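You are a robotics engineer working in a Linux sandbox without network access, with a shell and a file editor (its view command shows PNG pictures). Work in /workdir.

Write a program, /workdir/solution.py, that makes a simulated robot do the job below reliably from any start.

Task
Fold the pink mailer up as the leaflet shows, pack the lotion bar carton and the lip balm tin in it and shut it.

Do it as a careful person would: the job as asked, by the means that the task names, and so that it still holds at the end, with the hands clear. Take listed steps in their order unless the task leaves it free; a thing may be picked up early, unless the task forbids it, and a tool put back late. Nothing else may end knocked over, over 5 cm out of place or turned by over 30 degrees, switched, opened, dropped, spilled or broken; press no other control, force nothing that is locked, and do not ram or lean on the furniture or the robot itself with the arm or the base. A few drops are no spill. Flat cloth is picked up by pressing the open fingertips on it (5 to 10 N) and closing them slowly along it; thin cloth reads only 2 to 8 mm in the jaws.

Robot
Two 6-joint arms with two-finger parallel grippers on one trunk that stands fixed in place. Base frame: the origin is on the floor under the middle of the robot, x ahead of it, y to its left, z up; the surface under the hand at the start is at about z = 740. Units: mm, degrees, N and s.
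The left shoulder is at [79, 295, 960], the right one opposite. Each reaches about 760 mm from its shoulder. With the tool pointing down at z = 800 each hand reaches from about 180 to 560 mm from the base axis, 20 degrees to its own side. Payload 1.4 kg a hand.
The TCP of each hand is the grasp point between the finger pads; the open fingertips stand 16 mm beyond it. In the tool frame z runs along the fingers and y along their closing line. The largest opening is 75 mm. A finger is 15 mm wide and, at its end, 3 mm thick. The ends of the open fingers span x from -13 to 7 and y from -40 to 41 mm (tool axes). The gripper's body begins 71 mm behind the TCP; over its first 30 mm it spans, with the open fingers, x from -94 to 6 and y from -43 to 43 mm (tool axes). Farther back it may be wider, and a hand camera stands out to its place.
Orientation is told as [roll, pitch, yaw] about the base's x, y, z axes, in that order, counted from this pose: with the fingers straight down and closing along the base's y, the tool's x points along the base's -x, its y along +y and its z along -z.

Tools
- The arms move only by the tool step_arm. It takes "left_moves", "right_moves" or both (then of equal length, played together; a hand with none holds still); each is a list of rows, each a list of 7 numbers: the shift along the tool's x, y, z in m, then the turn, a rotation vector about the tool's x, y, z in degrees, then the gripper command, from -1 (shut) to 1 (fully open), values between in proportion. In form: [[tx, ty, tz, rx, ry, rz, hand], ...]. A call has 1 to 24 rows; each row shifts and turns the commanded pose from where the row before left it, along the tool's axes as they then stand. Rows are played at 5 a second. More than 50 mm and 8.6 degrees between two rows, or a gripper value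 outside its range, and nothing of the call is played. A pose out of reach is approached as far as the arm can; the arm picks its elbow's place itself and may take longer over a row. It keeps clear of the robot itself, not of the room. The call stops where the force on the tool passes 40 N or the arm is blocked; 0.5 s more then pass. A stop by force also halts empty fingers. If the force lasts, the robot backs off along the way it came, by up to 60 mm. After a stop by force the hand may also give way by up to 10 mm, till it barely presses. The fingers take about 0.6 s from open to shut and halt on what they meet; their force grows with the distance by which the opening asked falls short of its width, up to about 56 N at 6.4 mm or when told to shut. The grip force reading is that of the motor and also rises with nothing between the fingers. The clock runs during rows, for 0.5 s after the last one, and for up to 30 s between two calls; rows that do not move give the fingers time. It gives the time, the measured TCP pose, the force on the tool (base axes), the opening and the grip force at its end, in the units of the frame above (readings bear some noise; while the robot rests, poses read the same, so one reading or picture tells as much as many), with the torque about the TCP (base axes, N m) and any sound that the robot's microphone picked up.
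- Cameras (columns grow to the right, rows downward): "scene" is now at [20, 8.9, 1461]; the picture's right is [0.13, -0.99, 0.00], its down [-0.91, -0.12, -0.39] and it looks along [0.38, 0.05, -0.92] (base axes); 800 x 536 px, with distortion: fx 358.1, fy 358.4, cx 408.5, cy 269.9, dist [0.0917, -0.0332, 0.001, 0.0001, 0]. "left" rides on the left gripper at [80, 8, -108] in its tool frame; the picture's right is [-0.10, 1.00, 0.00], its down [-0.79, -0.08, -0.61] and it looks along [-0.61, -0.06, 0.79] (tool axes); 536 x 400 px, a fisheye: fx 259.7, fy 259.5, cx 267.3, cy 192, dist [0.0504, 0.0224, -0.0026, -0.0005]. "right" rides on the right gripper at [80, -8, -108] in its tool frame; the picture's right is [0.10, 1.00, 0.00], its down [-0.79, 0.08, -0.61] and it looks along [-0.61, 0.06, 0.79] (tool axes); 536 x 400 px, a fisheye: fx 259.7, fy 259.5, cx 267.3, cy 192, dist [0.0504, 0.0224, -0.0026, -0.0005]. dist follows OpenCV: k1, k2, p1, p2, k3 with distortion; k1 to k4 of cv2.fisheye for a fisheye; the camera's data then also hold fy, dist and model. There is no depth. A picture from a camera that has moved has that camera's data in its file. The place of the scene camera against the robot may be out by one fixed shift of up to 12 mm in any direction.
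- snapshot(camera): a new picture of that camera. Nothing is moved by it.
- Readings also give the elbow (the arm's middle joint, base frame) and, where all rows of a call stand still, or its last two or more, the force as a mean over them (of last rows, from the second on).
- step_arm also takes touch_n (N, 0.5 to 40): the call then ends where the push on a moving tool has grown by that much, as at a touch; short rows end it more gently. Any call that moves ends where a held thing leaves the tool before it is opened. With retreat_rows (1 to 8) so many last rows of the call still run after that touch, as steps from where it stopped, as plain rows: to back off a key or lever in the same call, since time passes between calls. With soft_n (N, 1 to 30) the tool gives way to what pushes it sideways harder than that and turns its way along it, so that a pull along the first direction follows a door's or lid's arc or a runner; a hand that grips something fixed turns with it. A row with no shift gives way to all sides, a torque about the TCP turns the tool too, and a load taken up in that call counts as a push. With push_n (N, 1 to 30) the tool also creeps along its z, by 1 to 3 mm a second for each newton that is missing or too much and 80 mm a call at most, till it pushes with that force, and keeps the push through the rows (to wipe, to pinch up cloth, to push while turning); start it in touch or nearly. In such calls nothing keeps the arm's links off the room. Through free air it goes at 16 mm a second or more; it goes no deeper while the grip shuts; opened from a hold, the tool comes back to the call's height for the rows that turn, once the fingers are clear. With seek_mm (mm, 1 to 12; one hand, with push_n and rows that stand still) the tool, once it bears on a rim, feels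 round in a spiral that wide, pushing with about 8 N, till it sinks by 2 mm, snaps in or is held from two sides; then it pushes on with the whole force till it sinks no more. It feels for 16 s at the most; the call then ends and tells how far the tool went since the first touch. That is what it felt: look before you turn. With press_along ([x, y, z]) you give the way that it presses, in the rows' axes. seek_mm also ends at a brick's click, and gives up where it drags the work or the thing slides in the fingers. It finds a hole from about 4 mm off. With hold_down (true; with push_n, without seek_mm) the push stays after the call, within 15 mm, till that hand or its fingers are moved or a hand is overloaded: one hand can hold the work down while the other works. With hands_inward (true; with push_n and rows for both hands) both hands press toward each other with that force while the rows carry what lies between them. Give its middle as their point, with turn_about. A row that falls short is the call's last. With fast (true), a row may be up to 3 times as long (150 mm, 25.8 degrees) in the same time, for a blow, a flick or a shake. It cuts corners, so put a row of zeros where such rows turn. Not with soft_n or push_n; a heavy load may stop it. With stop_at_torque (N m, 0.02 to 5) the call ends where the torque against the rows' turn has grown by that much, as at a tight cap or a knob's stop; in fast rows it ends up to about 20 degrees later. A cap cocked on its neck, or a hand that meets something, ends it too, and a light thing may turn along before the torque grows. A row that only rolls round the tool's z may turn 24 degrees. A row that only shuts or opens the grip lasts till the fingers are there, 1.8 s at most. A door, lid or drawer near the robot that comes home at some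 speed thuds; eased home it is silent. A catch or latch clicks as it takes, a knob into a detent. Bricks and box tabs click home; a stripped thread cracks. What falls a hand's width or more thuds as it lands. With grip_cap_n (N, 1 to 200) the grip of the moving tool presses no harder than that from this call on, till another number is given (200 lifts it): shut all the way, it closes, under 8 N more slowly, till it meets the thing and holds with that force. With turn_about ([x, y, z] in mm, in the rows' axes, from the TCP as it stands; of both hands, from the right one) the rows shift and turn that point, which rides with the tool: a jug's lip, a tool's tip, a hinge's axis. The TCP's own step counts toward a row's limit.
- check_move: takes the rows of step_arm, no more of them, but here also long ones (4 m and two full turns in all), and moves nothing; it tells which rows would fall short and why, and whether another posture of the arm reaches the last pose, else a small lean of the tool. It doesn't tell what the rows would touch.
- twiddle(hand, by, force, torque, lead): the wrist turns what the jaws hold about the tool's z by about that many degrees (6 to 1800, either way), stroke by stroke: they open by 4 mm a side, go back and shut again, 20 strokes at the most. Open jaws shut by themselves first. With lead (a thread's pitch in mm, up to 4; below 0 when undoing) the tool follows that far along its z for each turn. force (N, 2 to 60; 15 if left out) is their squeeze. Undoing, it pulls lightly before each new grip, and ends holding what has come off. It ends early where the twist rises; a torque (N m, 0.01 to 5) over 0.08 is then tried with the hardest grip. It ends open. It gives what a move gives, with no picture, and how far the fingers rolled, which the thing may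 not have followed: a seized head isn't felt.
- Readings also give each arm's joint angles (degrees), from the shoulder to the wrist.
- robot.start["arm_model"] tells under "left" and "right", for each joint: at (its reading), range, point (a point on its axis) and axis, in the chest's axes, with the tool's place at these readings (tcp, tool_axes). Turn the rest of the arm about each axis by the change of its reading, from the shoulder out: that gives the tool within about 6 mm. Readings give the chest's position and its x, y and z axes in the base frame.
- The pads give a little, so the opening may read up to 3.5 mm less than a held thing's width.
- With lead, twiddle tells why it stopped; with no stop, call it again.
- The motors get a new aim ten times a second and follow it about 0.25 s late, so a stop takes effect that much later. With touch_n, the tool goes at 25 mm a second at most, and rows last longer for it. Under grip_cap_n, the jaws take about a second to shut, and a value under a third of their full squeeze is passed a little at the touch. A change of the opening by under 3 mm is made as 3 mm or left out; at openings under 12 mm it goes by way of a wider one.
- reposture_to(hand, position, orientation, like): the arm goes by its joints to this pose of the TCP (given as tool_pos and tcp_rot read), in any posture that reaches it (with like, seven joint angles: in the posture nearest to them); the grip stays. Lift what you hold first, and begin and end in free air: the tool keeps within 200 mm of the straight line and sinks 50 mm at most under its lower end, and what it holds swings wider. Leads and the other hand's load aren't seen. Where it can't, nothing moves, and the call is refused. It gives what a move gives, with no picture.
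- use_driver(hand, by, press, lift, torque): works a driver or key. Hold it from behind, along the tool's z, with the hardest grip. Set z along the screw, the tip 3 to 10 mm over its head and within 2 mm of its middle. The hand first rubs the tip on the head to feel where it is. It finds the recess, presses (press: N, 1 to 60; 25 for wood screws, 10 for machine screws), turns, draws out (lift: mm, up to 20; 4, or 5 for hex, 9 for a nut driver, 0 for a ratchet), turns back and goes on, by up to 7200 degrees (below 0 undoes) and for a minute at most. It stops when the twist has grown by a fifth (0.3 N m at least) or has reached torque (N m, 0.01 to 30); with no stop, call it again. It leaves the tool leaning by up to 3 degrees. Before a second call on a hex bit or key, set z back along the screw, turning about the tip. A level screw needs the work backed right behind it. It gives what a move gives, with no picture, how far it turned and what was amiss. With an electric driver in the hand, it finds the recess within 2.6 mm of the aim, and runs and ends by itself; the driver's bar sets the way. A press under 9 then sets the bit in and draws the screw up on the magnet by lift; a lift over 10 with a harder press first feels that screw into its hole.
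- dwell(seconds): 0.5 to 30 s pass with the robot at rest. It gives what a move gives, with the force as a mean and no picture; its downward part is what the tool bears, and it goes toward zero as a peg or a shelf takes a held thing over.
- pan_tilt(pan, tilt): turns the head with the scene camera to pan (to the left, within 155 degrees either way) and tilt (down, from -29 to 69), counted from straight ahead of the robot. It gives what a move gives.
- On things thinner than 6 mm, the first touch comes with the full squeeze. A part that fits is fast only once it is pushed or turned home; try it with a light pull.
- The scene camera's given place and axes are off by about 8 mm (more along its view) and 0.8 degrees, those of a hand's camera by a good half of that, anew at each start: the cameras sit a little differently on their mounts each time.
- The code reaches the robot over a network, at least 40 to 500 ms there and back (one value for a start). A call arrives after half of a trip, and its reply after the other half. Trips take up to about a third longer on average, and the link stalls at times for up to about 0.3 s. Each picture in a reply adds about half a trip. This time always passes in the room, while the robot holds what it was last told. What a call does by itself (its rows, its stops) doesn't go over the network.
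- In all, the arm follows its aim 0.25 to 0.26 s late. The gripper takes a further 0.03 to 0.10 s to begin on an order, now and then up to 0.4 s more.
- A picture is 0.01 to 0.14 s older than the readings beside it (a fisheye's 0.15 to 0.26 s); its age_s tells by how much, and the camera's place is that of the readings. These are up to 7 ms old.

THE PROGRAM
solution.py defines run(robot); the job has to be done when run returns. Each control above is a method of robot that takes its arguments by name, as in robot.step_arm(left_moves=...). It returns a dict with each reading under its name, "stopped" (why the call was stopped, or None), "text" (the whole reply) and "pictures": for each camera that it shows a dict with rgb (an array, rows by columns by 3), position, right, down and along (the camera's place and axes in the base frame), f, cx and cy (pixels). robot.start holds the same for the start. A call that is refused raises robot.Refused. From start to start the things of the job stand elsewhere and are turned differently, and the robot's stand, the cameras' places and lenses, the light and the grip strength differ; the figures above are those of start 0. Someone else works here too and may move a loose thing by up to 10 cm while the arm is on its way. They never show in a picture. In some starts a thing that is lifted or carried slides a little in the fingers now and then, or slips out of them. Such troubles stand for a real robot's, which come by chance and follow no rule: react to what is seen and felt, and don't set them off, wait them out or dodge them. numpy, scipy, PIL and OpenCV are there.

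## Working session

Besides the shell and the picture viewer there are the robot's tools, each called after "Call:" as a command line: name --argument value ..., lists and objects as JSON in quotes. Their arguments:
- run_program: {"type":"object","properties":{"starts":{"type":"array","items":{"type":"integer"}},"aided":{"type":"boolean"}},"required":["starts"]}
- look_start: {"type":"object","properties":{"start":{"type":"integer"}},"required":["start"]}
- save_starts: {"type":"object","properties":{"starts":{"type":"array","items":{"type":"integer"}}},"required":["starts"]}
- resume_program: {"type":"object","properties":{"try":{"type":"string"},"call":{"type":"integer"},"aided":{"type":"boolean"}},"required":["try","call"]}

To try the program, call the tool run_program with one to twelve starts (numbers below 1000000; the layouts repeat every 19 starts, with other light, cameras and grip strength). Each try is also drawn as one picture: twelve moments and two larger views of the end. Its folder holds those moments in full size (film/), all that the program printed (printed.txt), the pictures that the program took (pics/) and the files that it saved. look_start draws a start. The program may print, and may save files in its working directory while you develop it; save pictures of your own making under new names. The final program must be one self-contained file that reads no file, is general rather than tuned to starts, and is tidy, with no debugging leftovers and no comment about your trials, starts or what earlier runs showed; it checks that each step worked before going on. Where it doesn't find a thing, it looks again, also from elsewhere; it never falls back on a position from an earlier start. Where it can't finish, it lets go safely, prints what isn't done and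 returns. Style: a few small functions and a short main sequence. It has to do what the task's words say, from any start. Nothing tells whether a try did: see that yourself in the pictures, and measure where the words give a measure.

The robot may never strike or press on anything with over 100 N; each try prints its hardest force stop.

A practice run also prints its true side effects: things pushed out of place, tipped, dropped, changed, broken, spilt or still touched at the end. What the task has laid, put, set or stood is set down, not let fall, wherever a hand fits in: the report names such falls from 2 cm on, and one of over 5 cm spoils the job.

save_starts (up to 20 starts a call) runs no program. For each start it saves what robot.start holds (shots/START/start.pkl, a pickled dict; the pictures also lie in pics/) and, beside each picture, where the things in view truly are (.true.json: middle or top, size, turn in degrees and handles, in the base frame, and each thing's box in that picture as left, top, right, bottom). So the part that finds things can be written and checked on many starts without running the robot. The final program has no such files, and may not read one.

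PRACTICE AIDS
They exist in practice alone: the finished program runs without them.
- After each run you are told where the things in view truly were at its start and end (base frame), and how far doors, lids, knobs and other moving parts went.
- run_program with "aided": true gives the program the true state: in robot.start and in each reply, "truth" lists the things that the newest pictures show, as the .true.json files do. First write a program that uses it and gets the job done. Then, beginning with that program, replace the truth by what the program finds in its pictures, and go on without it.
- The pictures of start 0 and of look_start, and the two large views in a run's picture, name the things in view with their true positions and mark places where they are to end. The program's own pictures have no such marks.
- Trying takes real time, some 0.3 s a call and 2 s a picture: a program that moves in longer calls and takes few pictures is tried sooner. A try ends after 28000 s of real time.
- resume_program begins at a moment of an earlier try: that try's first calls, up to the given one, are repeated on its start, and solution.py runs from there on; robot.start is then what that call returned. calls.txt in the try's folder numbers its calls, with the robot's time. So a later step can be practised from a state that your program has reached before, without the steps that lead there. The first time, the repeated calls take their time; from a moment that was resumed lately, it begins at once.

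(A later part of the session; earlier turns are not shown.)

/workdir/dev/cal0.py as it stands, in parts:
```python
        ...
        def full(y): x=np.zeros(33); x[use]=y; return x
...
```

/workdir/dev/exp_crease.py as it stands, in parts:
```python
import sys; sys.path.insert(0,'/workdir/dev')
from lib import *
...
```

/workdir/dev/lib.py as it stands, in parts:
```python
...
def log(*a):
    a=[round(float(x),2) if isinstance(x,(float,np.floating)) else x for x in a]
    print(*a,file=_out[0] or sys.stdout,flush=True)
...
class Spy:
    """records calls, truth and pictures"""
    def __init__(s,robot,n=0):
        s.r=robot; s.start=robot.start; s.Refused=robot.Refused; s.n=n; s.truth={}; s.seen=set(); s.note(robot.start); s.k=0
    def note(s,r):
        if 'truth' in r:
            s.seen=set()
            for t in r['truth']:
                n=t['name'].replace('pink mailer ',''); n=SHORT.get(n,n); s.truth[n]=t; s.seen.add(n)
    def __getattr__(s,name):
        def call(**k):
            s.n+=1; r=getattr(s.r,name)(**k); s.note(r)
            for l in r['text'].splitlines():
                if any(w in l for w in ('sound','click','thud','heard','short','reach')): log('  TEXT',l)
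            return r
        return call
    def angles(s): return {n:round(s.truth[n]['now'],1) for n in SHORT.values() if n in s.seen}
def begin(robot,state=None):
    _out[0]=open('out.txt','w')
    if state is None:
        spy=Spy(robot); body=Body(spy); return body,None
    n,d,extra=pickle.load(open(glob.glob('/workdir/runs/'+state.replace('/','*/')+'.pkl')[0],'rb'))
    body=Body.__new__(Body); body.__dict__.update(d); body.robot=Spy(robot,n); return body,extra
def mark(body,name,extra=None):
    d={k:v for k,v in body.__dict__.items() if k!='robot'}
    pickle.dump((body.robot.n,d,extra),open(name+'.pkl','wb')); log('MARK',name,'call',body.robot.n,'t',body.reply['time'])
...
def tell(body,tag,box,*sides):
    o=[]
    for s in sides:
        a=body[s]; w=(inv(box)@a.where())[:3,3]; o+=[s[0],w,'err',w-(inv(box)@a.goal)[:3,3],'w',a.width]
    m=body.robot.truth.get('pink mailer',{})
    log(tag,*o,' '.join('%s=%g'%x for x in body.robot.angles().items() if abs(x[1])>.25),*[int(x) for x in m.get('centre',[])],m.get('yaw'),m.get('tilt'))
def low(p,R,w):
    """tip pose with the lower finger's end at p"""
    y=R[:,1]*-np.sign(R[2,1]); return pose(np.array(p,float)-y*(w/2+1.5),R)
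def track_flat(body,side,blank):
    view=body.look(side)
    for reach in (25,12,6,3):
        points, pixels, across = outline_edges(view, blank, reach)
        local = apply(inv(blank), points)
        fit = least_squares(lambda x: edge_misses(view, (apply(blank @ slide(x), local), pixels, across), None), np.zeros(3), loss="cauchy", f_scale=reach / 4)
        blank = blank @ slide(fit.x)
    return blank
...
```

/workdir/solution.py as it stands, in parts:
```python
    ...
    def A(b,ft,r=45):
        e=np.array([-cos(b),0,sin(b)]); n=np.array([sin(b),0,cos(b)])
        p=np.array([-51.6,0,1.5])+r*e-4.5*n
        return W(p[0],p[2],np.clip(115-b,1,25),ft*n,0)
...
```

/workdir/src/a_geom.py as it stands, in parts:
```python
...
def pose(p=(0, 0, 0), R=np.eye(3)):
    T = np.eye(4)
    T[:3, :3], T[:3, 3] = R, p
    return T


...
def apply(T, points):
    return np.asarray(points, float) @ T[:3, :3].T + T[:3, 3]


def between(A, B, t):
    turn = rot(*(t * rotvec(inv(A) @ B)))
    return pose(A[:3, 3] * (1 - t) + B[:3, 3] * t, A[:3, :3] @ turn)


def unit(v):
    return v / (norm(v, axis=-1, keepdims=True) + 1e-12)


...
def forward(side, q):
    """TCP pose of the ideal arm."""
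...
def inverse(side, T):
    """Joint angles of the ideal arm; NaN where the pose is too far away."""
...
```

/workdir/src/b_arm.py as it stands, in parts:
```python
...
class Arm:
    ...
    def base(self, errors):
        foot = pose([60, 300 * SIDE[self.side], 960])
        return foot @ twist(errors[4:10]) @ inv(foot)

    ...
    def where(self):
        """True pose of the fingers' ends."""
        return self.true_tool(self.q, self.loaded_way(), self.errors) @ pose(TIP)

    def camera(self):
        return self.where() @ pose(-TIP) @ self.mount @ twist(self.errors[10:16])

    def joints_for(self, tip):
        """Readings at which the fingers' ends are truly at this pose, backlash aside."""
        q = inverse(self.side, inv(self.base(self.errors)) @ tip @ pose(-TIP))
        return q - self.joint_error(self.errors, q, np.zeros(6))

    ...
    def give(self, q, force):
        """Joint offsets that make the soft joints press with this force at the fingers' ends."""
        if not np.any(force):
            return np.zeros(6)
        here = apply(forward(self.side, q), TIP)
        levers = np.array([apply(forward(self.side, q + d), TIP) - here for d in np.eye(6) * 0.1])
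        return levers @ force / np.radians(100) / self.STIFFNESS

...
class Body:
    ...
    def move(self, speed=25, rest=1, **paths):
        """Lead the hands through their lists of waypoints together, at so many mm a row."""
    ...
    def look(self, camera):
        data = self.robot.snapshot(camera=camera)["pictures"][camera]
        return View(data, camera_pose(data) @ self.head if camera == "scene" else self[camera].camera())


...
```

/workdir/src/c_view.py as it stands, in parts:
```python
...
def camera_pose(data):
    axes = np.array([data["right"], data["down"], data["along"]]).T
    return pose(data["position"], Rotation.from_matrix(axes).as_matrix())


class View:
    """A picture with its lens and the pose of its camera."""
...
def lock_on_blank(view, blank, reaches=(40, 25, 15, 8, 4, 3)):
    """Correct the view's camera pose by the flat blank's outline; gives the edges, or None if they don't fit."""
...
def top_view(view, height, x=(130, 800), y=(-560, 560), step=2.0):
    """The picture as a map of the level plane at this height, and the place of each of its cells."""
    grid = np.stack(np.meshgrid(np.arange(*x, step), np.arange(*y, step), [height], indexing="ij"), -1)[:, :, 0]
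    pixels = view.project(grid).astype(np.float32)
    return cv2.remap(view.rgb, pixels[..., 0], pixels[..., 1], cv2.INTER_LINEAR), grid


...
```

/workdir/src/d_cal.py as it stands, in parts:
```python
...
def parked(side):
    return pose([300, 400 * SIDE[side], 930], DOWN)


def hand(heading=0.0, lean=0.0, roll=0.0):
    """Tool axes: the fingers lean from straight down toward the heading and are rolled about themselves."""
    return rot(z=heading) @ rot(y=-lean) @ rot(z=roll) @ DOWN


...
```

```bash
cd /workdir; cat > /tmp/lay.py <<'EOF'
import sys; sys.path.insert(0,'/workdir/dev')
from lib import *
import json
o=[]
for k in range(19):
    st=pickle.load(open(f'shots/{k}/start.pkl','rb')); d=st['pictures']['scene']; v=View(d,camera_pose(d))
    im,g=top_view(v,740,x=(100,950),y=(-520,520),step=3.25)
    im=np.ascontiguousarray(im[::-1,::-1].astype(np.uint8))
    for x in (200,400,600,800): cv2.line(im,(0,int((950-x)/3.25)),(12,int((950-x)/3.25)),(255,0,0)); cv2.circle(im,(160,int((950-x)/3.25)),2,(0,0,255),-1)
    t=[t for t in json.load(open(glob.glob(f'shots/{k}/pics/*scene*.true.json')[0]))['things'] if t['name']=='pink mailer'][0]
    cv2.putText(im,'%d: %d %d %d'%(k,*t['centre'][:2],t['yaw']+90),(3,255),0,.5,(255,255,0),1); o.append(im)
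o.append(o[0]*0)
cv2.imwrite('/tmp/b.png',np.vstack([np.hstack(o[i:i+5]) for i in range(0,20,5)])[...,::-1])
EOF
python /tmp/lay.py
```

```text
(no output)
```

View /tmp/b.png

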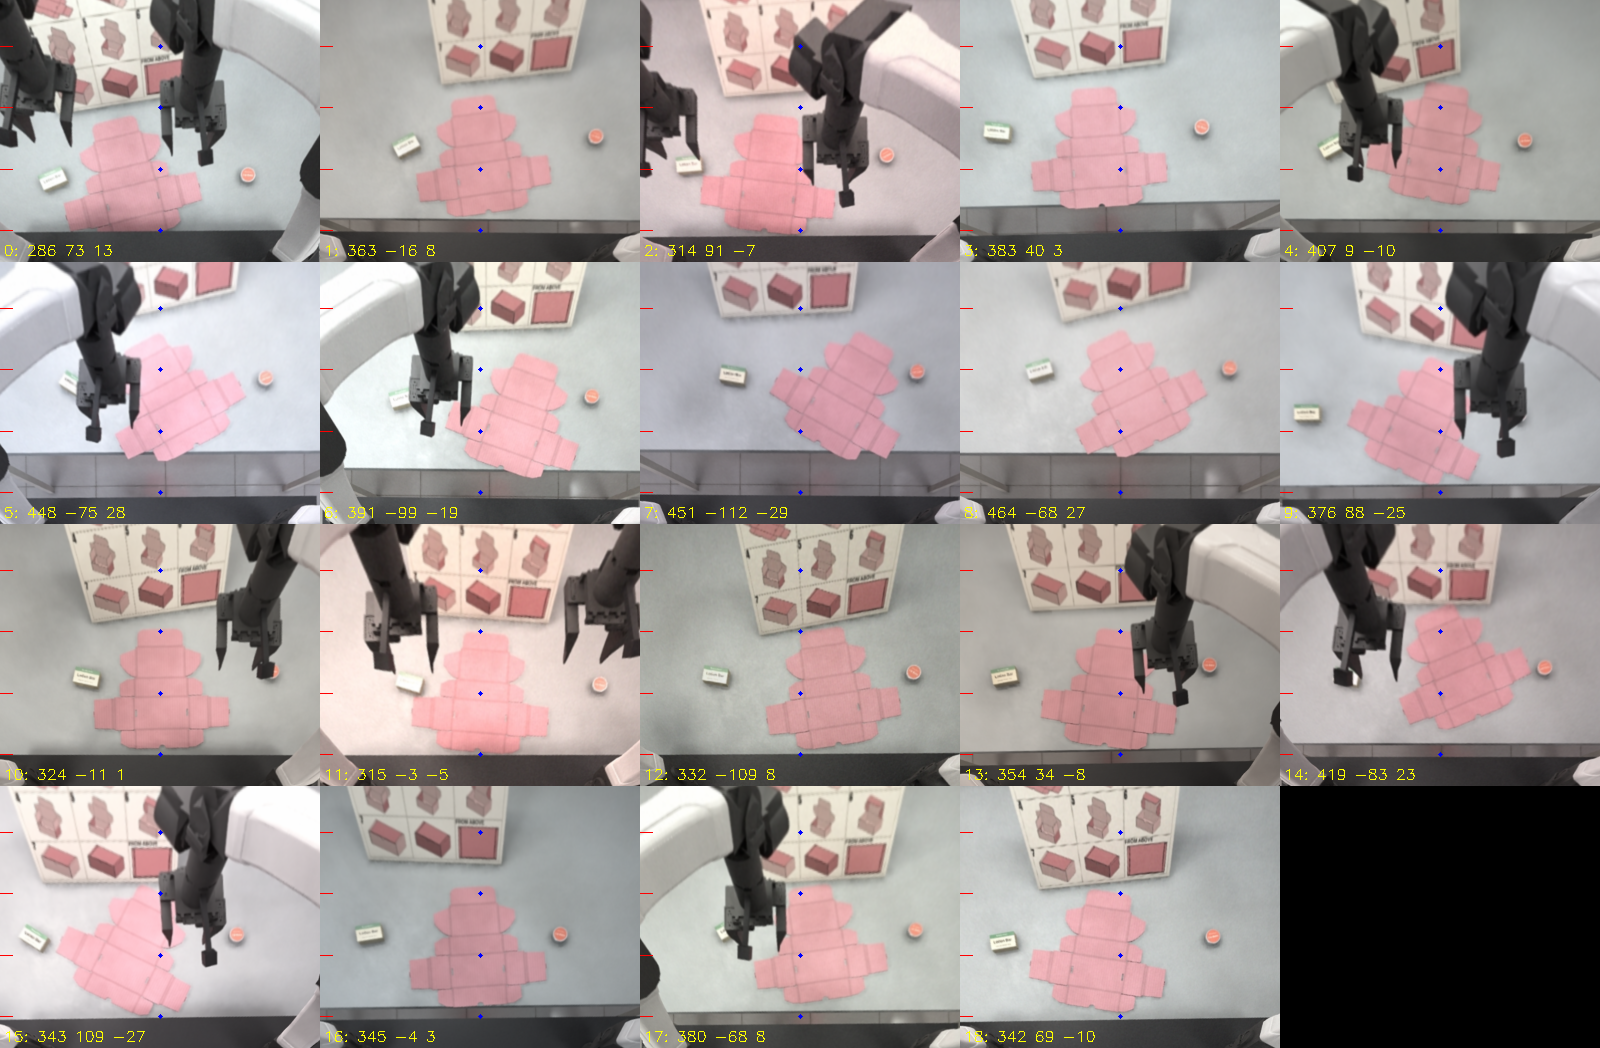

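```bash
cd /workdir; cat > src/c2_box.py <<'EOF'


# ---------------------------------------------------------------- the mailer

def both_halves(half):
    return half + [(x, -y) for x, y in half[::-1]]


# The flat blank: x runs from the front wall to the lid, y to the left, from the middle of the base.
# For each panel: the one it hangs on, a point of the crease, and its outline.
PANELS = {
    "base": (None, (0, 0), both_halves([(51.6, 88.4), (-51.6, 88.4)])),
    "front": ("base", (-51.6, 0), both_halves([(-51.6, 85), (-112, 85), (-112, 11), (-104, 8), (-101, 2)])),
    "back": ("base", (51.6, 0), both_halves([(112.7, 85), (51.6, 85)])),
    "lid": ("back", (112.7, 0), both_halves([(212, 77), (112.7, 77)])),
    "tuck": ("lid", (212, 0), both_halves([(268, 53), (265.3, 63), (258, 70.3), (248, 73), (212, 73)]))}
for name, parent, crease, outline in [
        ("front ear", "front", 85, [(-55, 85), (-60, 133.5), (-94.5, 133.5), (-109, 109), (-111, 85)]),
        ("back ear", "back", 85, [(111, 85), (109, 109), (94.5, 133.5), (60, 133.5), (55, 85)]),
        ("outer", "base", 88.4, [(53.5, 88.4), (53.5, 149.3), (-53.5, 149.3), (-53.5, 88.4)]),
        ("top", "%s outer", 149.3, [(50, 149.3), (49.5, 156.2), (-49.5, 156.2), (-50, 149.3)]),
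        ("inner", "%s top", 156.2, [(49.5, 156.2), (46.5, 215.5), (-46.5, 215.5), (-49.5, 156.2)]),
        ("wing", "lid", 77, [(207, 77), (186.5, 130.5), (157, 130.5), (138, 116.5), (118.5, 92), (114, 77)])]:
    for side, s in SIDE.items():
        PANELS[side + " " + name] = parent.replace("%s", side), (0, s * crease), [(x, s * y) for x, y in outline][::s]


def mirrored(side, T):
    """A pose that is given for the left hand, for either hand."""
    flip = np.diag([1, SIDE[side], 1, 1])
    return flip @ T @ flip


class Mailer:
    """Where the mailer's base lies and how far each crease is folded."""

    def __init__(self, place, angles=None):
        self.place, self.angles = place, dict(angles or dict.fromkeys(PANELS, 0.0))

    def bent(self, angles, place=None):
        return Mailer(self.place if place is None else place, {**self.angles, **angles})

    def frame(self, panel):
        """Takes a panel's points from the middle plane of the flat blank into the room."""
        parent, crease, _ = PANELS[panel]
        if parent is None:
            return self.place @ pose([0, 0, 1.5])
        point = np.r_[crease, 0]
        turn = rot(*self.angles[panel] * unit(np.cross(point, [0, 0, 1])))
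        return self.frame(parent) @ pose(point - turn @ point, turn)

    def way(self, side, panel, point, R, opening=None, force=(0, 0, 0)):
        """A waypoint against a panel, given as for the left hand; the force is in the base's axes."""
        push = self.place[:3, :3] @ (np.array(force) * [1, SIDE[side], 1])
        return Way(self.frame(panel) @ mirrored(side, pose(point, R)), opening, push)
EOF
cat > dev/preview.py <<'EOF'
"""offline kinematic preview with clearance report"""
import sys; sys.path.insert(0,'/workdir/dev')
import lib, kin
from lib import *
from scipy.spatial import cKDTree
SEC=np.array([(16,-3,7,2.5),(0,-19,6.5,5),(-20,-43,6.5,12),(-45,-75,6.5,27),(-62,-94,6.5,30),(-71,-94,6.5,30)],float)
def _finger():
    P=[]
    for z in np.r_[np.arange(16,-20,-3.),np.arange(-20,-72,-5.)]:
        a,b,t=[np.interp(-z,-SEC[:,0],SEC[:,i]) for i in (1,2,3)]
        for x in np.linspace(a,b,int((b-a)/4)+2):
            tt=2.5+(t-2.5)*min(1,(x-a)/(b-a)*2+.3)
            P+=[(x,0,z),(x,tt,z)]
        P+=[(b,y,z) for y in np.arange(0,t,4)]
    return np.array(P)
def _box(lo,hi,d=5):
    g=np.stack(np.meshgrid(*[np.linspace(a,b,int((b-a)/d)+2) for a,b in zip(lo,hi)],indexing='ij'),-1).reshape(-1,3)
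    return g[((abs(g-lo)<1e-6)|(abs(g-hi)<1e-6)).any(1)]
def _caps(a,b,r):
    a,b=np.array(a,float),np.array(b,float); d=unit(b-a); u=unit(np.cross(d,[.3,.5,.8])); v=np.cross(d,u); L=norm(b-a)
    return np.array([a+d*t+(u*np.cos(p)+v*np.sin(p))*np.sqrt(max(0,r*r-(t-np.clip(t,0,L))**2)) for t in np.arange(-r+2,L+r,10) for p in np.arange(0,6.28,.35)])
FING=_finger(); BODY=np.r_[_box([-94,-43,-101],[6,43,-71]),_caps([-44,0,-110],[-44,0,-166],33)]
CAM=np.r_[_box([64,-8,-124],[96,24,-92]),_box([6,0,-108],[66,16,-95])]
def parts(side,T,w):
    s=SIDE[side]; f=FING+[0,w/2,0]; f=np.r_[f,f*[1,-1,1]]
    o={'tip':apply(T,f[f[:,2]>-8]),'finger':apply(T,f[f[:,2]<=-8]),'body':apply(T,BODY),'cam':apply(T,CAM*[1,s,1])}
    q=inverse(side,T)
    if not np.isnan(q).any():
        a,b,c,wr=kin.fk(side,q,True)[1]; o['arm']=np.r_[_caps(c,wr,36),_caps(b,c,36)]
    return o
def panel_dist(box,name,P):
    L=apply(inv(box.frame(name)),P); o=np.array(PANELS[name][2],float)
    m=(abs(L[:,2])<40)&(L[:,:2]>o.min(0)-40).all(1)&(L[:,:2]<o.max(0)+40).all(1)
    if not m.any(): return 40
    L=L[m]; e=np.roll(o,-1,0)-o; r=L[:,None,:2]-o; t=np.clip((r*e).sum(-1)/(e*e).sum(-1),0,1); d=norm(r-t[...,None]*e,axis=-1).min(1)
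    ins=(((o[:,1]>L[:,1:2])!=(np.roll(o,-1,0)[:,1]>L[:,1:2]))&(r[...,0]<e[:,0]*r[...,1]/(e[:,1]+1e-9))).sum(1)%2==1
    dist=np.where(ins,abs(L[:,2]),np.hypot(d,L[:,2]))-1.5
    cut=ins&(abs(L[:,2])<1.0)
    return -d[cut].max() if cut.any() else dist.min()
class Fake:
    Refused=Exception; n=0; k=0; truth={}; seen=set()
    def __init__(s): s.start=pickle.load(open('/workdir/shots/3/start.pkl','rb'))
    def angles(s): return {}
class Preview(Body):
    def __init__(s):
        super().__init__(Fake()); s.box=None; s.worst={}; s.frames=[]; s.reply={'time':0}; s.quiet=False; s.total={}
        for side,a in s.arms.items():
            a.errors=a.errors*0; a.goal=parked(side)@pose(TIP); a.sent=parked(side); a.q=a.joints_for(a.goal); a.cmd=a.sent
            def row(tip,force,opening,trim=0,a=a):
                try: a.cmd=Arm.row(a,tip,force,opening,trim)
                except Failed: s.note(a.side[0]+' REACH',-99,0); a.goal,a.force,a.opening=tip,force,opening; return a.cmd
                s.check(a); return a.cmd
            a.row=row; a.where=lambda a=a:a.goal
        PV[0]=s
    def note(s,k,v,lim):
        if v<lim: s.worst[k]=min(s.worst.get(k,99),v)
    def check(s,a):
        c=a.side[0]; o=s[OTHER[a.side]]; q=a.joints_for(a.goal); qc=q+a.give(q,a.force)
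        for j in range(6): s.note('%s J%d'%(c,j+1),min(min(q[j],qc[j])-(LIMITS[j,0] if j!=2 else 20),LIMITS[j,1]-max(q[j],qc[j])),10)
        P=parts(a.side,a.goal@pose(-TIP),a.opening); C=np.concatenate(list(parts(a.side,a.cmd,a.opening).values())); A=np.concatenate(list(P.values()))
        for k in ('finger','body','cam'): s.note(c+' '+k+'/table',P[k][:,2].min()-TABLE,10)
        for tag,X in (('',A),('*',C)): s.note(c+' plate'+tag,np.hypot(np.maximum(X[:,0]-158,0),np.maximum(abs(X[:,2]-883)-10,0)).min(),35)
        for tag,X,T in (('',A,o.goal@pose(-TIP)),('*',C,o.cmd)):
            s.note('hands'+tag,cKDTree(X[::2]).query(np.concatenate(list(parts(o.side,T,o.opening).values()))[::2],distance_upper_bound=70)[0].min(),55)
        s.note('far',-A[A[:,2]<1000,0].max() if (A[:,2]<1000).any() else 0,-570)
        if s.box is not None:
            for arm in (a,o):
                PP=P if arm is a else parts(o.side,o.goal@pose(-TIP),o.opening)
                for k,X in PP.items():
                    for n in PANELS: s.note('%s %s/%s'%(arm.side[0],k,n),panel_dist(s.box,n,X),{'tip':-1,'finger':0}.get(k,8))
    def play(s,aims,**k):
        for side in aims[0]:
            a=s[side]; q=a.joints_for(a.goal); a.sent=a.cmd; a.width=max(a.opening,3)
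            if not np.isnan(q).any(): a.q=q
    def settle(s,*a,**k): pass
    def report(s,tag):
        if not s.quiet: print('%-14s'%str(tag),', '.join('%s %d'%x for x in s.worst.items()))
        for k,v in s.worst.items(): s.total[k]=min(v,s.total.get(k,99))
        s.worst={}; s.frames.append((str(tag),s.box,{k:(a.goal,a.opening) for k,a in s.arms.items()}))
    def draw(s,pat='',views=((-140,30),),cols=4,path='/tmp/p.png'):
        import re; from scipy.spatial import ConvexHull
        o=[]
        for tag,box,hands in s.frames:
            if not re.search(pat,tag): continue
            for az,el in views:
                im=np.full((300,400,3),255,np.uint8); V=np.array([[-sin(az),cos(az),0],[cos(az)*sin(el),sin(az)*sin(el),-cos(el)],[cos(az)*cos(el),sin(az)*cos(el),sin(el)]]); c=box.place[:3,3]+[0,0,80]
                P=[];C=[]
                for n,(_,_,ol) in PANELS.items():
                    ol=np.array(ol,float); m=np.zeros((600,600),np.uint8); cv2.fillPoly(m,[np.int32(ol+300)],1); cv2.polylines(m,[np.int32(ol+300)],True,2); y,x=np.nonzero(m)
                    F=box.frame(n); P.append(apply(F,np.c_[x-300,y-300,0*x])); C.append(np.where(m[y,x][:,None]==2,[90,0,0],np.array([255,170,190])*(.65+.35*abs(F[:3,2]@[.3,.5,.81]))))
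                for side,(T,w) in hands.items():
                    for k,X in parts(side,T@pose(-TIP),w).items():
                        for d in ((0,0),(1.2,0),(0,1.2),(1.2,1.2)): P.append(X+V[0]*d[0]+V[1]*d[1]); C.append(np.tile({'tip':[255,0,0],'finger':[0,0,0],'body':[90,90,160],'cam':[0,150,0],'arm':[170,170,170]}[k],(len(X),1)))
                P=(np.concatenate(P)-c)@V.T; C=np.concatenate(C); i=np.argsort(P[:,2]); u=np.int32(P[i,:2]*.8+[200,150]); m=(u>=0).all(1)&(u<[400,300]).all(1); im[u[m,1],u[m,0]]=C[i][m]
                cv2.putText(im,tag,(3,14),0,.5,(0,0,255),1); o.append(im)
        while len(o)%cols: o.append(o[0]*0)
        cv2.imwrite(path,np.vstack([np.hstack(o[i:i+cols]) for i in range(0,len(o),cols)])[...,::-1])
PV=[None]
_way=Mailer.way
def way(self,*a,**k):
    w=_way(self,*a,**k); w.box=self.bent({}); return w
Mailer.way=way
_tow=Way.toward
def toward(self,other,t):
    b=getattr(other,'box',None); s=PV[0]
    if b is not None:
        if not hasattr(self,'box'): self.box=s.box or b
        a=self.box; s.box=Mailer(between(a.place,b.place,t),{k:a.angles[k]*(1-t)+b.angles[k]*t for k in a.angles})
    return _tow(self,other,t)
Way.toward=toward
EOF
python - <<'EOF'
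import sys; sys.path.insert(0,'/workdir/dev')
from preview import *
# the blocked pose of run 020
b=Preview(); M=pose([373.5,63.8,740],rot(z=3.7))
n,d,_=pickle.load(open('/workdir/runs/020_start3/held.pkl','rb'))
L,R=d['arms']['left'],d['arms']['right']
tip=M@pose([-81.6,34.8,31.2],rot(y=-25)@hand(-90,25,0)); goal=M@pose([-77,35,35],rot(y=-25)@hand(-90,25,0))
q=L.joints_for(goal); cmdL=forward('left',q+L.give(q,M[:3,:3]@[6.5*sin(40),0,6.5*cos(40)]))
f=lambda A,B:cKDTree(np.concatenate(list(parts('left',A,40).values()))).query(np.concatenate(list(parts('right',B,0).values())))[0].min()
rl=forward('left',L.joints_for(tip))
print('true',f(tip@pose(-TIP),R.where()@pose(-TIP)),'read/read',f(rl,R.reading),'cmd/read',f(cmdL,R.reading),'cmd/cmd',f(cmdL,R.sent))
EOF
```

```text
true 21.543449941646433 read/read 7.802436557991886 cmd/read 0.18798935637852746 cmd/cmd 0.731056229173725
```

```bash
cd /workdir; cat > solution.py <<'EOF'
import sys; sys.path.insert(0,'/workdir/dev')
from lib import *
def run(robot):
    body,M=begin(robot,'006/cal'); a=body['left']
    R=hand(50,20,0)
    body.move(right=[Way(M@pose([15,-25,50],R),0),Way(M@pose([15,-25,12],R),0)])
    body.move(right=[Way(M@pose([15,-25,5],R),0),Way(M@pose([15,-25,5],R),0,(0,0,-26))],speed=4)
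    M=track_flat(body,'right',M); mark(body,'held',M)
    for fwd,tilt,over,dz in ((30,12,16,-1),(30,6,16,-1),(30,20,16,-1),(20,12,16,-1),(40,12,16,-1),(30,12,10,0),(30,12,24,0),(30,30,16,0)):
        log('---',fwd,tilt,over,dz); w=60
        W=lambda y,z,f=0,t=0:Way(M@low([172,y,z],rot(x=-tilt-t)@hand(0,fwd,0),w),w,(0,0,-f))
        body.move(left=[W(139,40),W(139,10)]); body.settle('left')
        body.move(left=[W(139,2),W(139,2,5)],speed=3); tell(body,'down',M,'left')
        z=2+(a.where()-a.goal)[2,3]+dz
        body.move(left=[W(139,z),W(132-over,z)],speed=2); tell(body,'in',M,'left')
        body.move(left=[W(132-over,z+8)],speed=2); tell(body,'z8',M,'left')
        body.move(left=[W(132-over,z+25,0,10)],speed=3); tell(body,'z25',M,'left')
        body.move(left=[W(132-over,z+3),W(145,z+5)],speed=5); tell(body,'out',M)
        M=track_flat(body,'right',M)
EOF
```

```text
(no output)
```

Call:
resume_program --try "006_start3" --call 49 --aided true

```text
start 3: the program ran to its end; ended at 238 s after 90 calls; force stops 0; side effects: mailer is still touched; picture: runs/023_start3/film.png
truly, at the start (base frame, mm): pink mailer middle [383.0, 40.0, 741.0], turned -87.0 degrees; lotion bar carton middle [511.0, 355.0, 749.0], turned -98.0 degrees; pink mailer inside top [387.0, 40.0, 743.0], turned -87.0 degrees; lip balm tin middle [510.0, -287.0, 748.0], turned -111.0 degrees; pink mailer right inner wall middle [392.0, -146.0, 741.0], turned to -0.0 degrees (shut 90.0, open 0.0); pink mailer left inner wall middle [375.0, 225.0, 741.0], turned to -0.0 degrees (shut 90.0, open 0.0); pink mailer right wall top middle [390.0, -113.0, 741.0], turned to -0.0 degrees (shut 90.0, open 0.0); pink mailer left wall top middle [376.0, 192.0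, 741.0], turned to -0.0 degrees (shut 90.0, open 0.0); pink mailer right front ear middle [308.0, -72.0, 741.0], turned to -0.0 degrees (shut 90.0, open 0.0); pink mailer right outer wall middle [389.0, -79.0, 741.0], turned to -0.0 degrees (shut 90.0, open 0.0)
truly, at the end (base frame, mm): pink mailer middle [383.0, 39.0, 741.0], turned -87.0 degrees; lotion bar carton middle [511.0, 355.0, 749.0], turned -98.0 degrees; pink mailer inside top [387.0, 39.0, 743.0], turned -87.0 degrees; lip balm tin middle [510.0, -287.0, 748.0], turned -111.0 degrees; pink mailer left lid wing middle [541.0, 146.0, 741.0], turned to -0.0 degrees (shut 90.0, open 0.0); pink mailer back wall middle [465.0, 43.0, 741.0], turned to 0.0 degrees (shut 90.0, open 0.0); pink mailer left back ear middle [459.0, 150.0, 742.0], turned to 0.0 degrees (shut 90.0, open 0.0); pink mailer right outer wall middle [388.0, -80.0, 741.0], turned to 0.0 degrees (shut 90.0, open 0.0); pink mailer lid middle [545.0, 47.0, 741.0], turned to -0.0 degrees (shut 90.0, open 0.0); pink mailer front wall middle [301.0, 35.0, 741.0], turned to 0.0 degrees (shut 90.0, open 0.0); pink mailer right back ear middle [468.0, -64.0, 742.0], turned to 0.0 degrees (shut 90.0, open 0.0); pink mailer right front ear middle [307.0, -72.0, 741.0], turned to 0.0 degrees (shut 90.0, open 0.0); pink mailer tuck flap middle [622.0, 50.0, 742.0], turned to 0.0 degrees (shut 90.0, open 0.0); pink mailer right wall top middle [390.0, -113.0, 742.0], turned to -0.0 degrees (shut 90.0, open 0.0); pink mailer left outer wall middle [378.0, 158.0, 741.0], turned to 0.0 degrees (shut 90.0, open 0.0); pink mailer right inner wall middle [392.0, -146.0, 742.0], turned to -0.0 degrees (shut 90.0, open 0.0)
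truly, parts that move: pink mailer right inner wall turns from 90 (shut) to 0 (open) degrees: -0 at the start, -0 to -0 on the way, -0 at the end; pink mailer left inner wall turns from 90 (shut) to 0 (open) degrees: -0 at the start, -0 to -0 on the way, -0 at the end; pink mailer right wall top turns from 90 (shut) to 0 (open) degrees: -0 at the start, -0 to -0 on the way, -0 at the end; pink mailer left wall top turns from 90 (shut) to 0 (open) degrees: -0 at the start, -0 to -0 on the way, -0 at the end; pink mailer right front ear turns from 90 (shut) to 0 (open) degrees: -0 at the start, -0 to -0 on the way, 0 at the end; pink mailer right outer wall turns from 90 (shut) to 0 (open) degrees: -0 at the start, -0 to -0 on the way, 0 at the end; pink mailer left outer wall turns from 90 (shut) to 0 (open) degrees: -0 at the start, -0 to -0 on the way, 0 at the end; pink mailer left front ear turns from 90 (shut) to 0 (open) degrees: -0 at the start, -0 to -0 on the way, 0 at the end
```

```bash
cd /workdir; cat runs/023_start3/out.txt
```

```text
MARK held call 52 t 83.1
--- 30 12 16 -1
down l [171.3 108.7  11.6] err [-0.7  0.5  3.1] w 59.8  383 40 741 -87.0 0
in l [175.5  92.1  12.7] err [3.5 7.  2.1] w 60.2  383 40 741 -87.0 0
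z8 l [172.6  90.6  14. ] err [ 0.6  5.5 -4.6] w 60.0  383 40 741 -87.0 0
z25 l [171.6  88.4  37.4] err [-0.4  1.6 -3.4] w 60.0  383 40 741 -87.0 0
out  383 40 741 -87.0 0
--- 30 6 16 -1
down l [172.7 107.2   8.6] err [ 0.7 -0.4  3.3] w 59.8  383 40 741 -87.0 0
in l [174.6  90.5   9.9] err [2.6 5.9 2.4] w 60.0  383 40 741 -87.0 0
z8 l [173.8  89.3  13.3] err [ 1.8  4.6 -2.3] w 60.0  383 40 741 -87.0 0
z25 l [171.5  86.2  36.3] err [-0.5  0.5 -1.7] w 60.0  383 40 741 -87.0 0
out  383 40 741 -87.0 0
--- 30 20 16 -1
down l [170.5 112.3  15.6] err [-1.5  2.9  2.9] w 59.8  383 40 741 -87.0 0
in l [175.1  92.6  17.5] err [3.1 6.2 2.8] w 60.0  383 40 741 -87.0 0
z8 l [172.8  91.6  18.2] err [ 0.8  5.2 -4.4] w 60.0  383 40 741 -87.0 0
z25 l [170.4  90.   42.5] err [-1.6  1.3 -2.1] w 60.0  383 39 741 -87.0 0
out  383 39 741 -87.0 0
--- 20 12 16 -1
down l [172.3 108.6  10.9] err [0.3 0.4 2.3] w 59.8  383 39 741 -87.0 0
in l [174.4  90.6  12.4] err [2.4 5.4 2.5] w 60.0  383 39 741 -87.0 0
z8 l [172.3  89.9  14.9] err [ 0.3  4.7 -2.9] w 60.0  383 39 741 -87.0 0
z25 l [171.8  89.3  37.9] err [-0.2  2.5 -2.3] w 60.0  383 39 741 -87.0 0
out  383 39 741 -87.0 0
--- 40 12 16 -1
down l [171.6 109.7  12. ] err [-0.4  1.5  3.4] w 59.8  383 39 741 -87.0 0
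in l [174.2  90.4  13.6] err [2.2 5.2 2.6] w 60.0  383 39 741 -87.0 0
z8 l [172.3  90.3  16. ] err [ 0.3  5.1 -3. ] w 60.0  383 39 741 -87.0 0
z25 l [172.1  89.7  39. ] err [ 0.1  2.9 -2.3] w 60.0  383 39 741 -87.0 0
out  383 39 741 -87.0 0
--- 30 12 10 0
down l [170.1 112.1  11.4] err [-1.9  3.9  2.8] w 59.8  383 39 741 -87.0 0
in l [173.5  96.5  13.3] err [1.5 5.3 1.9] w 60.0  383 39 741 -87.0 0
z8 l [172.9  94.8  17.7] err [ 0.9  3.6 -1.6] w 60.0  383 39 741 -87.0 0
z25 l [171.3  95.   39.3] err [-0.7  2.2 -2.4] w 60.0  383 39 741 -87.0 0
out  383 39 741 -87.0 0
--- 30 12 24 0
down l [173.7 111.4  11.7] err [1.7 3.2 3.2] w 59.8  383 39 741 -87.0 0
in l [172.3  82.9  13. ] err [0.3 5.7 1.3] w 60.0  383 39 741 -87.0 0
z8 l [171.2  81.7  17.3] err [-0.8  4.5 -2.4] w 60.0  383 39 741 -87.0 0
z25 l [172.6  83.9  40.5] err [ 0.6  5.1 -1.5] w 60.0  383 39 741 -87.0 0
out  383 39 741 -87.0 0
--- 30 30 16 0
down l [174.2 118.3  20.8] err [2.2 6.6 3.1] w 59.7  383 39 741 -87.0 0
in l [172.4  93.   22.9] err [0.4 4.3 2.1] w 60.0  383 39 741 -87.0 0
z8 l [171.5  93.2  26.2] err [-0.5  4.5 -2.7] w 60.0  383 39 741 -87.0 0
z25 l [172.2  96.3  48.8] err [ 0.2  4.5 -1.5] w 60.0  383 39 741 -87.0 0
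out  383 39 741 -87.0 0
```

```bash
cd /workdir; cat > solution.py <<'EOF'
import sys; sys.path.insert(0,'/workdir/dev')
from lib import *
def run(robot):
    body,M=begin(robot,'023/held'); a=body['left']; w=60
    for x,y0,fwd,tilt in ((172,130.5,30,12),(28,215.5,0,8)):
        R=rot(x=-tilt)@hand(0,fwd,0)
        W=lambda y,z,f=0:Way(M@low([x,y,z],R,w),w,(0,0,-f))
        body.move(left=[W(y0+10,40),W(y0+10,12)])
        for d in (12,7,5,3,1,-1,-3,-8):
            body.move(left=[W(y0+d+2,14),W(y0+d,14),W(y0+d,3),W(y0+d,3,6)],speed=5)
            P=lambda T:apply(inv(M)@T,[0,a.width/2+1.5,0])
            o=[]
            if d in(12,3,-8):
                v=body.look('left'); c=v.camera.copy(); ok=lock_on_blank(v,M,(8,4,3)); o=[bool(ok),P(v.camera@inv(c)@a.where())]
            log(d,P(a.where()),*o)
        body.move(left=[W(y0+d,3),W(y0,50)])
EOF
```

```text
(no output)
```

Call:
resume_program --try "023_start3" --call 52

```text
start 3: the program ran to its end; ended at 138 s after 26 calls; force stops 0; side effects: mailer is still touched; picture: runs/024_start3/film.png
truly, at the start (base frame, mm): pink mailer middle [383.0, 40.0, 741.0], turned -87.0 degrees; lotion bar carton middle [511.0, 355.0, 749.0], turned -98.0 degrees; pink mailer inside top [387.0, 40.0, 743.0], turned -87.0 degrees; lip balm tin middle [510.0, -287.0, 748.0], turned -111.0 degrees; pink mailer right inner wall middle [392.0, -146.0, 741.0], turned to -0.0 degrees (shut 90.0, open 0.0); pink mailer left inner wall middle [375.0, 225.0, 741.0], turned to -0.0 degrees (shut 90.0, open 0.0); pink mailer right wall top middle [390.0, -113.0, 741.0], turned to -0.0 degrees (shut 90.0, open 0.0); pink mailer left wall top middle [376.0, 192.0, 741.0], turned to -0.0 degrees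 (shut 90.0, open 0.0); pink mailer right front ear middle [308.0, -72.0, 741.0], turned to -0.0 degrees (shut 90.0, open 0.0); pink mailer right outer wall middle [389.0, -79.0, 741.0], turned to -0.0 degrees (shut 90.0, open 0.0)
truly, at the end (base frame, mm): pink mailer middle [383.0, 40.0, 741.0], turned -87.0 degrees; lotion bar carton middle [511.0, 355.0, 749.0], turned -98.0 degrees; pink mailer inside top [387.0, 40.0, 743.0], turned -87.0 degrees; pink mailer left wall top middle [376.0, 192.0, 742.0], turned to -0.1 degrees (shut 90.0, open 0.0); pink mailer left outer wall middle [378.0, 158.0, 742.0], turned to 0.0 degrees (shut 90.0, open 0.0); pink mailer back wall middle [465.0, 43.0, 741.0], turned to 0.0 degrees (shut 90.0, open 0.0); pink mailer left inner wall middle [374.0, 225.0, 742.0], turned to 0.1 degrees (shut 90.0, open 0.0); pink mailer right outer wall middle [389.0, -79.0, 741.0], turned to 0.0 degrees (shut 90.0, open 0.0); pink mailer left back ear middle [459.0, 151.0, 742.0], turned to 0.0 degrees (shut 90.0, open 0.0); pink mailer front wall middle [302.0, 36.0, 741.0], turned to 0.0 degrees (shut 90.0, open 0.0); pink mailer right back ear middle [469.0, -64.0, 742.0], turned to 0.0 degrees (shut 90.0, open 0.0); pink mailer right front ear middle [308.0, -72.0, 741.0], turned to 0.0 degrees (shut 90.0, open 0.0); pink mailer right wall top middle [390.0, -113.0, 742.0], turned to -0.0 degrees (shut 90.0, open 0.0); pink mailer left front ear middle [298.0, 143.0, 742.0], turned to -0.0 degrees (shut 90.0, open 0.0); pink mailer lid middle [545.0, 47.0, 741.0], turned to -0.0 degrees (shut 90.0, open 0.0); pink mailer right inner wall middle [392.0, -146.0, 742.0], turned to -0.0 degrees (shut 90.0, open 0.0)
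truly, parts that move: pink mailer right inner wall turns from 90 (shut) to 0 (open) degrees: -0 at the start, -0 to -0 on the way, -0 at the end; pink mailer left inner wall turns from 90 (shut) to 0 (open) degrees: -0 at the start, -0 to 0.1 on the way, 0.1 at the end; pink mailer right wall top turns from 90 (shut) to 0 (open) degrees: -0 at the start, -0 to -0 on the way, -0 at the end; pink mailer left wall top turns from 90 (shut) to 0 (open) degrees: -0 at the start, -0.1 to -0 on the way, -0.1 at the end; pink mailer right front ear turns from 90 (shut) to 0 (open) degrees: -0 at the start, -0 to -0 on the way, 0 at the end; pink mailer right outer wall turns from 90 (shut) to 0 (open) degrees: -0 at the start, -0 to -0 on the way, 0 at the end; pink mailer left outer wall turns from 90 (shut) to 0 (open) degrees: -0 at the start, -0 to -0 on the way, 0 at the end; pink mailer left front ear turns from 90 (shut) to 0 (open) degrees: -0 at the start, -0 to -0 on the way, -0 at the end
```

```bash
cd /workdir; cat runs/024_start3/out.txt; ls runs/024_start3/pics | tail -12
```

```text
12 [171.9 142.2   4.9] False [151.5 138.9   4.1]
7 [172.9 138.    5.2]
5 [173.6 138.3   5.2]
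3 [173.1 138.9   4.9] False [157.9 135.1   1.9]
1 [173.5 135.7   5. ]
-1 [171.7 136.1   5.2]
-3 [173.2 132.7   4.9]
-8 [170.9 127.4   5. ] False [159.1 111.8  12.2]
12 [ 27.9 227.7   3.7] False [ 44.7 182.9 -84.1]
7 [ 28.5 223.7   3.7]
5 [ 28.4 222.9   3.5]
3 [ 29.  220.3   3.7] False [ 43.8 179.  -84.3]
1 [ 28.1 217.8   3.7]
-1 [ 29.  216.6   3.6]
-3 [ 28.3 213.9   3.4]
-8 [ 29.1 209.7   3.5] False [ 20.7 140.  -95.4]
071_left.json
071_left.png
077_left.json
077_left.png
084_left.json
084_left.png
089_left.json
089_left.png
094_left.json
094_left.png
100_left.json
100_left.png
```

```bash
cd /workdir; python - <<'EOF'
import cv2,glob,numpy as np
f=sorted(glob.glob('runs/024_start3/pics/*left.png'))[-6:]
o=[cv2.resize(cv2.imread(x)[90:250,150:400],None,fx=2,fy=2,interpolation=cv2.INTER_CUBIC) for x in f]
cv2.imwrite('/tmp/a.png',np.vstack([np.hstack(o[:3]),np.hstack(o[3:])]))
EOF
```

```text
(no output)
```

View /tmp/a.png

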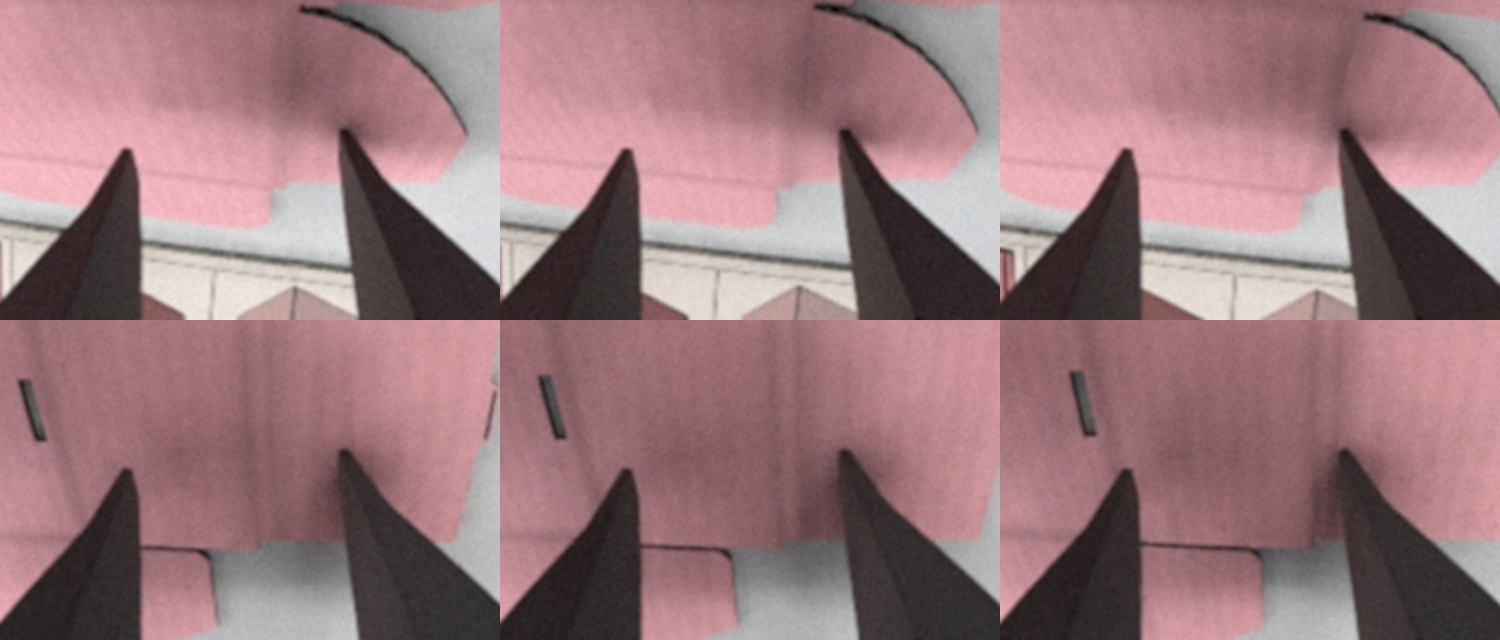

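```bash
cd /workdir; cat > solution.py <<'EOF'
import sys; sys.path.insert(0,'/workdir/dev')
from lib import *
def run(robot):
    body,M=begin(robot,'023/held'); a=body['left']
    M=pickle.load(open('/workdir/runs/006_start3/cal.pkl','rb'))[2]
    for fwd,tilt,over,dz in ((30,12,18,-1),(30,6,18,-1),(30,22,18,-1),(15,12,18,-1),(30,12,26,0)):
        log('---',fwd,tilt,over,dz); w=60
        W=lambda y,z,f=0,t=0:Way(M@low([172,y,z],rot(x=-tilt-t)@hand(0,fwd,0),w),w,(0,0,-f))
        body.move(left=[W(139,40),W(137,10)]); body.settle('left')
        body.move(left=[W(137,2),W(137,2,5)],speed=3); tell(body,'down',M,'left')
        z=2+(a.where()-a.goal)[2,3]+dz
        body.move(left=[W(137,z),W(132-over,z)],speed=2); tell(body,'in',M,'left')
        body.move(left=[W(132-over,z+8)],speed=2); tell(body,'z8',M,'left')
        body.move(left=[W(132-over,z+25,0,10)],speed=3); tell(body,'z25',M,'left')
        body.move(left=[W(132-over,z+3),W(145,z+5)],speed=5); tell(body,'out',M)
EOF
```

```text
(no output)
```

Call:
resume_program --try "023_start3" --call 52 --aided true

```text
start 3: the program ran to its end; ended at 180 s after 47 calls; force stops 0; side effects: mailer is still touched; picture: runs/025_start3/film.png
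truly, at the start (base frame, mm): pink mailer middle [383.0, 40.0, 741.0], turned -87.0 degrees; lotion bar carton middle [511.0, 355.0, 749.0], turned -98.0 degrees; pink mailer inside top [387.0, 40.0, 743.0], turned -87.0 degrees; lip balm tin middle [510.0, -287.0, 748.0], turned -111.0 degrees; pink mailer right inner wall middle [392.0, -146.0, 741.0], turned to -0.0 degrees (shut 90.0, open 0.0); pink mailer left inner wall middle [375.0, 225.0, 741.0], turned to -0.0 degrees (shut 90.0, open 0.0); pink mailer right wall top middle [390.0, -113.0, 741.0], turned to -0.0 degrees (shut 90.0, open 0.0); pink mailer left wall top middle [376.0, 192.0, 741.0], turned to -0.0 degrees (shut 90.0, open 0.0); pink mailer right front ear middle [308.0, -72.0, 741.0], turned to -0.0 degrees (shut 90.0, open 0.0); pink mailer right outer wall middle [389.0, -79.0, 741.0], turned to -0.0 degrees (shut 90.0, open 0.0)
truly, at the end (base frame, mm): pink mailer middle [383.0, 39.0, 741.0], turned -87.0 degrees; lotion bar carton middle [511.0, 355.0, 749.0], turned -98.0 degrees; pink mailer inside top [387.0, 39.0, 743.0], turned -87.0 degrees; lip balm tin middle [510.0, -287.0, 748.0], turned -111.0 degrees; pink mailer left lid wing middle [541.0, 146.0, 742.0], turned to -0.0 degrees (shut 90.0, open 0.0); pink mailer back wall middle [465.0, 43.0, 742.0], turned to 0.0 degrees (shut 90.0, open 0.0); pink mailer left back ear middle [459.0, 150.0, 742.0], turned to 0.0 degrees (shut 90.0, open 0.0); pink mailer right outer wall middle [388.0, -80.0, 741.0], turned to 0.0 degrees (shut 90.0, open 0.0); pink mailer front wall middle [301.0, 36.0, 741.0], turned to 0.0 degrees (shut 90.0, open 0.0); pink mailer right back ear middle [468.0, -65.0, 742.0], turned to 0.0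 degrees (shut 90.0, open 0.0); pink mailer lid middle [545.0, 46.0, 742.0], turned to 0.1 degrees (shut 90.0, open 0.0); pink mailer right front ear middle [307.0, -72.0, 742.0], turned to 0.0 degrees (shut 90.0, open 0.0); pink mailer right wall top middle [390.0, -113.0, 742.0], turned to -0.0 degrees (shut 90.0, open 0.0); pink mailer tuck flap middle [622.0, 50.0, 742.0], turned to -0.0 degrees (shut 90.0, open 0.0); pink mailer left outer wall middle [378.0, 158.0, 741.0], turned to 0.0 degrees (shut 90.0, open 0.0); pink mailer right inner wall middle [391.0, -146.0, 742.0], turned to -0.0 degrees (shut 90.0, open 0.0)
truly, parts that move: pink mailer right inner wall turns from 90 (shut) to 0 (open) degrees: -0 at the start, -0 to -0 on the way, -0 at the end; pink mailer left inner wall turns from 90 (shut) to 0 (open) degrees: -0 at the start, -0 to -0 on the way, -0 at the end; pink mailer right wall top turns from 90 (shut) to 0 (open) degrees: -0 at the start, -0 to -0 on the way, -0 at the end; pink mailer left wall top turns from 90 (shut) to 0 (open) degrees: -0 at the start, -0 to -0 on the way, -0 at the end; pink mailer right front ear turns from 90 (shut) to 0 (open) degrees: -0 at the start, -0 to -0 on the way, 0 at the end; pink mailer right outer wall turns from 90 (shut) to 0 (open) degrees: -0 at the start, -0 to -0 on the way, 0 at the end; pink mailer left outer wall turns from 90 (shut) to 0 (open) degrees: -0 at the start, -0 to -0 on the way, 0 at the end; pink mailer left front ear turns from 90 (shut) to 0 (open) degrees: -0 at the start, -0 to -0 on the way, 0 at the end
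```

```bash
cd /workdir; cat runs/025_start3/out.txt
```

```text
--- 30 12 18 -1
down l [171.8 106.5   9.5] err [-0.2  0.3  1. ] w 59.8  383 40 741 -87.0 0
in l [173.7 100.3   9.5] err [ 1.7 17.1  1. ] w 60.2  383 40 741 -87.0 0
z8 l [174.5 100.1  12.4] err [ 2.5 16.9 -4.1] w 60.2 Lw=2.1 383 40 741 -87.0 0
z25 l [171.5  86.1  37.6] err [-0.5  1.3 -1.1] w 60.0 Lw=0.6 383 40 741 -87.0 0
out  383 40 741 -87.0 0
--- 30 6 18 -1
down l [172.6 108.6   6.4] err [0.6 2.9 1.1] w 59.8  383 40 741 -87.0 0
in l [173.4  99.4   6. ] err [ 1.4 16.8  0.6] w 60.2  383 40 741 -87.0 0
z8 l [174.2  99.2   9.7] err [ 2.2 16.6 -3.7] w 60.2 Lw=2.4 383 40 741 -87.0 0
z25 l [170.9  85.   34.4] err [-1.1  1.3 -1.4] w 60.0 Lw=0.7 383 39 741 -87.0 0
out  383 39 741 -87.0 0
--- 30 22 18 -1
down l [173.3 108.8  15.1] err [1.3 1.  1.3] w 59.7  383 39 741 -87.0 0
in l [174.5 101.7  15.2] err [ 2.5 16.9  1.1] w 60.2  383 39 741 -87.0 0
z8 l [175.2 101.7  16.8] err [ 3.2 16.9 -5.3] w 60.2 Lw=0.9 383 39 741 -87.0 0
z25 l [170.8  88.8  41.5] err [-1.2  1.5 -2.5] w 60.0 Lw=0.8 383 39 741 -87.0 0
out  383 39 741 -87.0 0
--- 15 12 18 -1
down l [170.1 108.3   8.6] err [-1.9  2.1  0.1] w 59.8  383 39 741 -87.0 0
in l [171.4  99.7   8.5] err [-0.6 16.5  0.9] w 60.2  383 39 741 -87.0 0
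z8 l [172.   99.5  10.4] err [-0.  16.3 -5.2] w 60.2 Lw=1.1 383 39 741 -87.0 0
z25 l [174.   90.7  37. ] err [ 2.   5.9 -0.9] w 60.0 Lw=0.5 383 39 741 -87.0 0
out  383 39 741 -87.0 0
--- 30 12 26 0
down l [172.  108.7   9.7] err [0.  2.5 1.1] w 59.8  383 39 741 -87.0 0
in l [173.1  98.9   9. ] err [ 1.1 23.7 -0.7] w 60.3  383 39 741 -87.0 0
z8 l [173.7  98.8  11.4] err [ 1.7 23.6 -6.2] w 60.3 Lw=1.3 383 39 741 -87.0 0
z25 l [173.1 100.6  30.3] err [ 1.1 23.8 -9.7] w 60.3 B=3.2 lid=1 Lw=8.7 383 39 741 -87.0 0
out  383 39 741 -87.0 0
```

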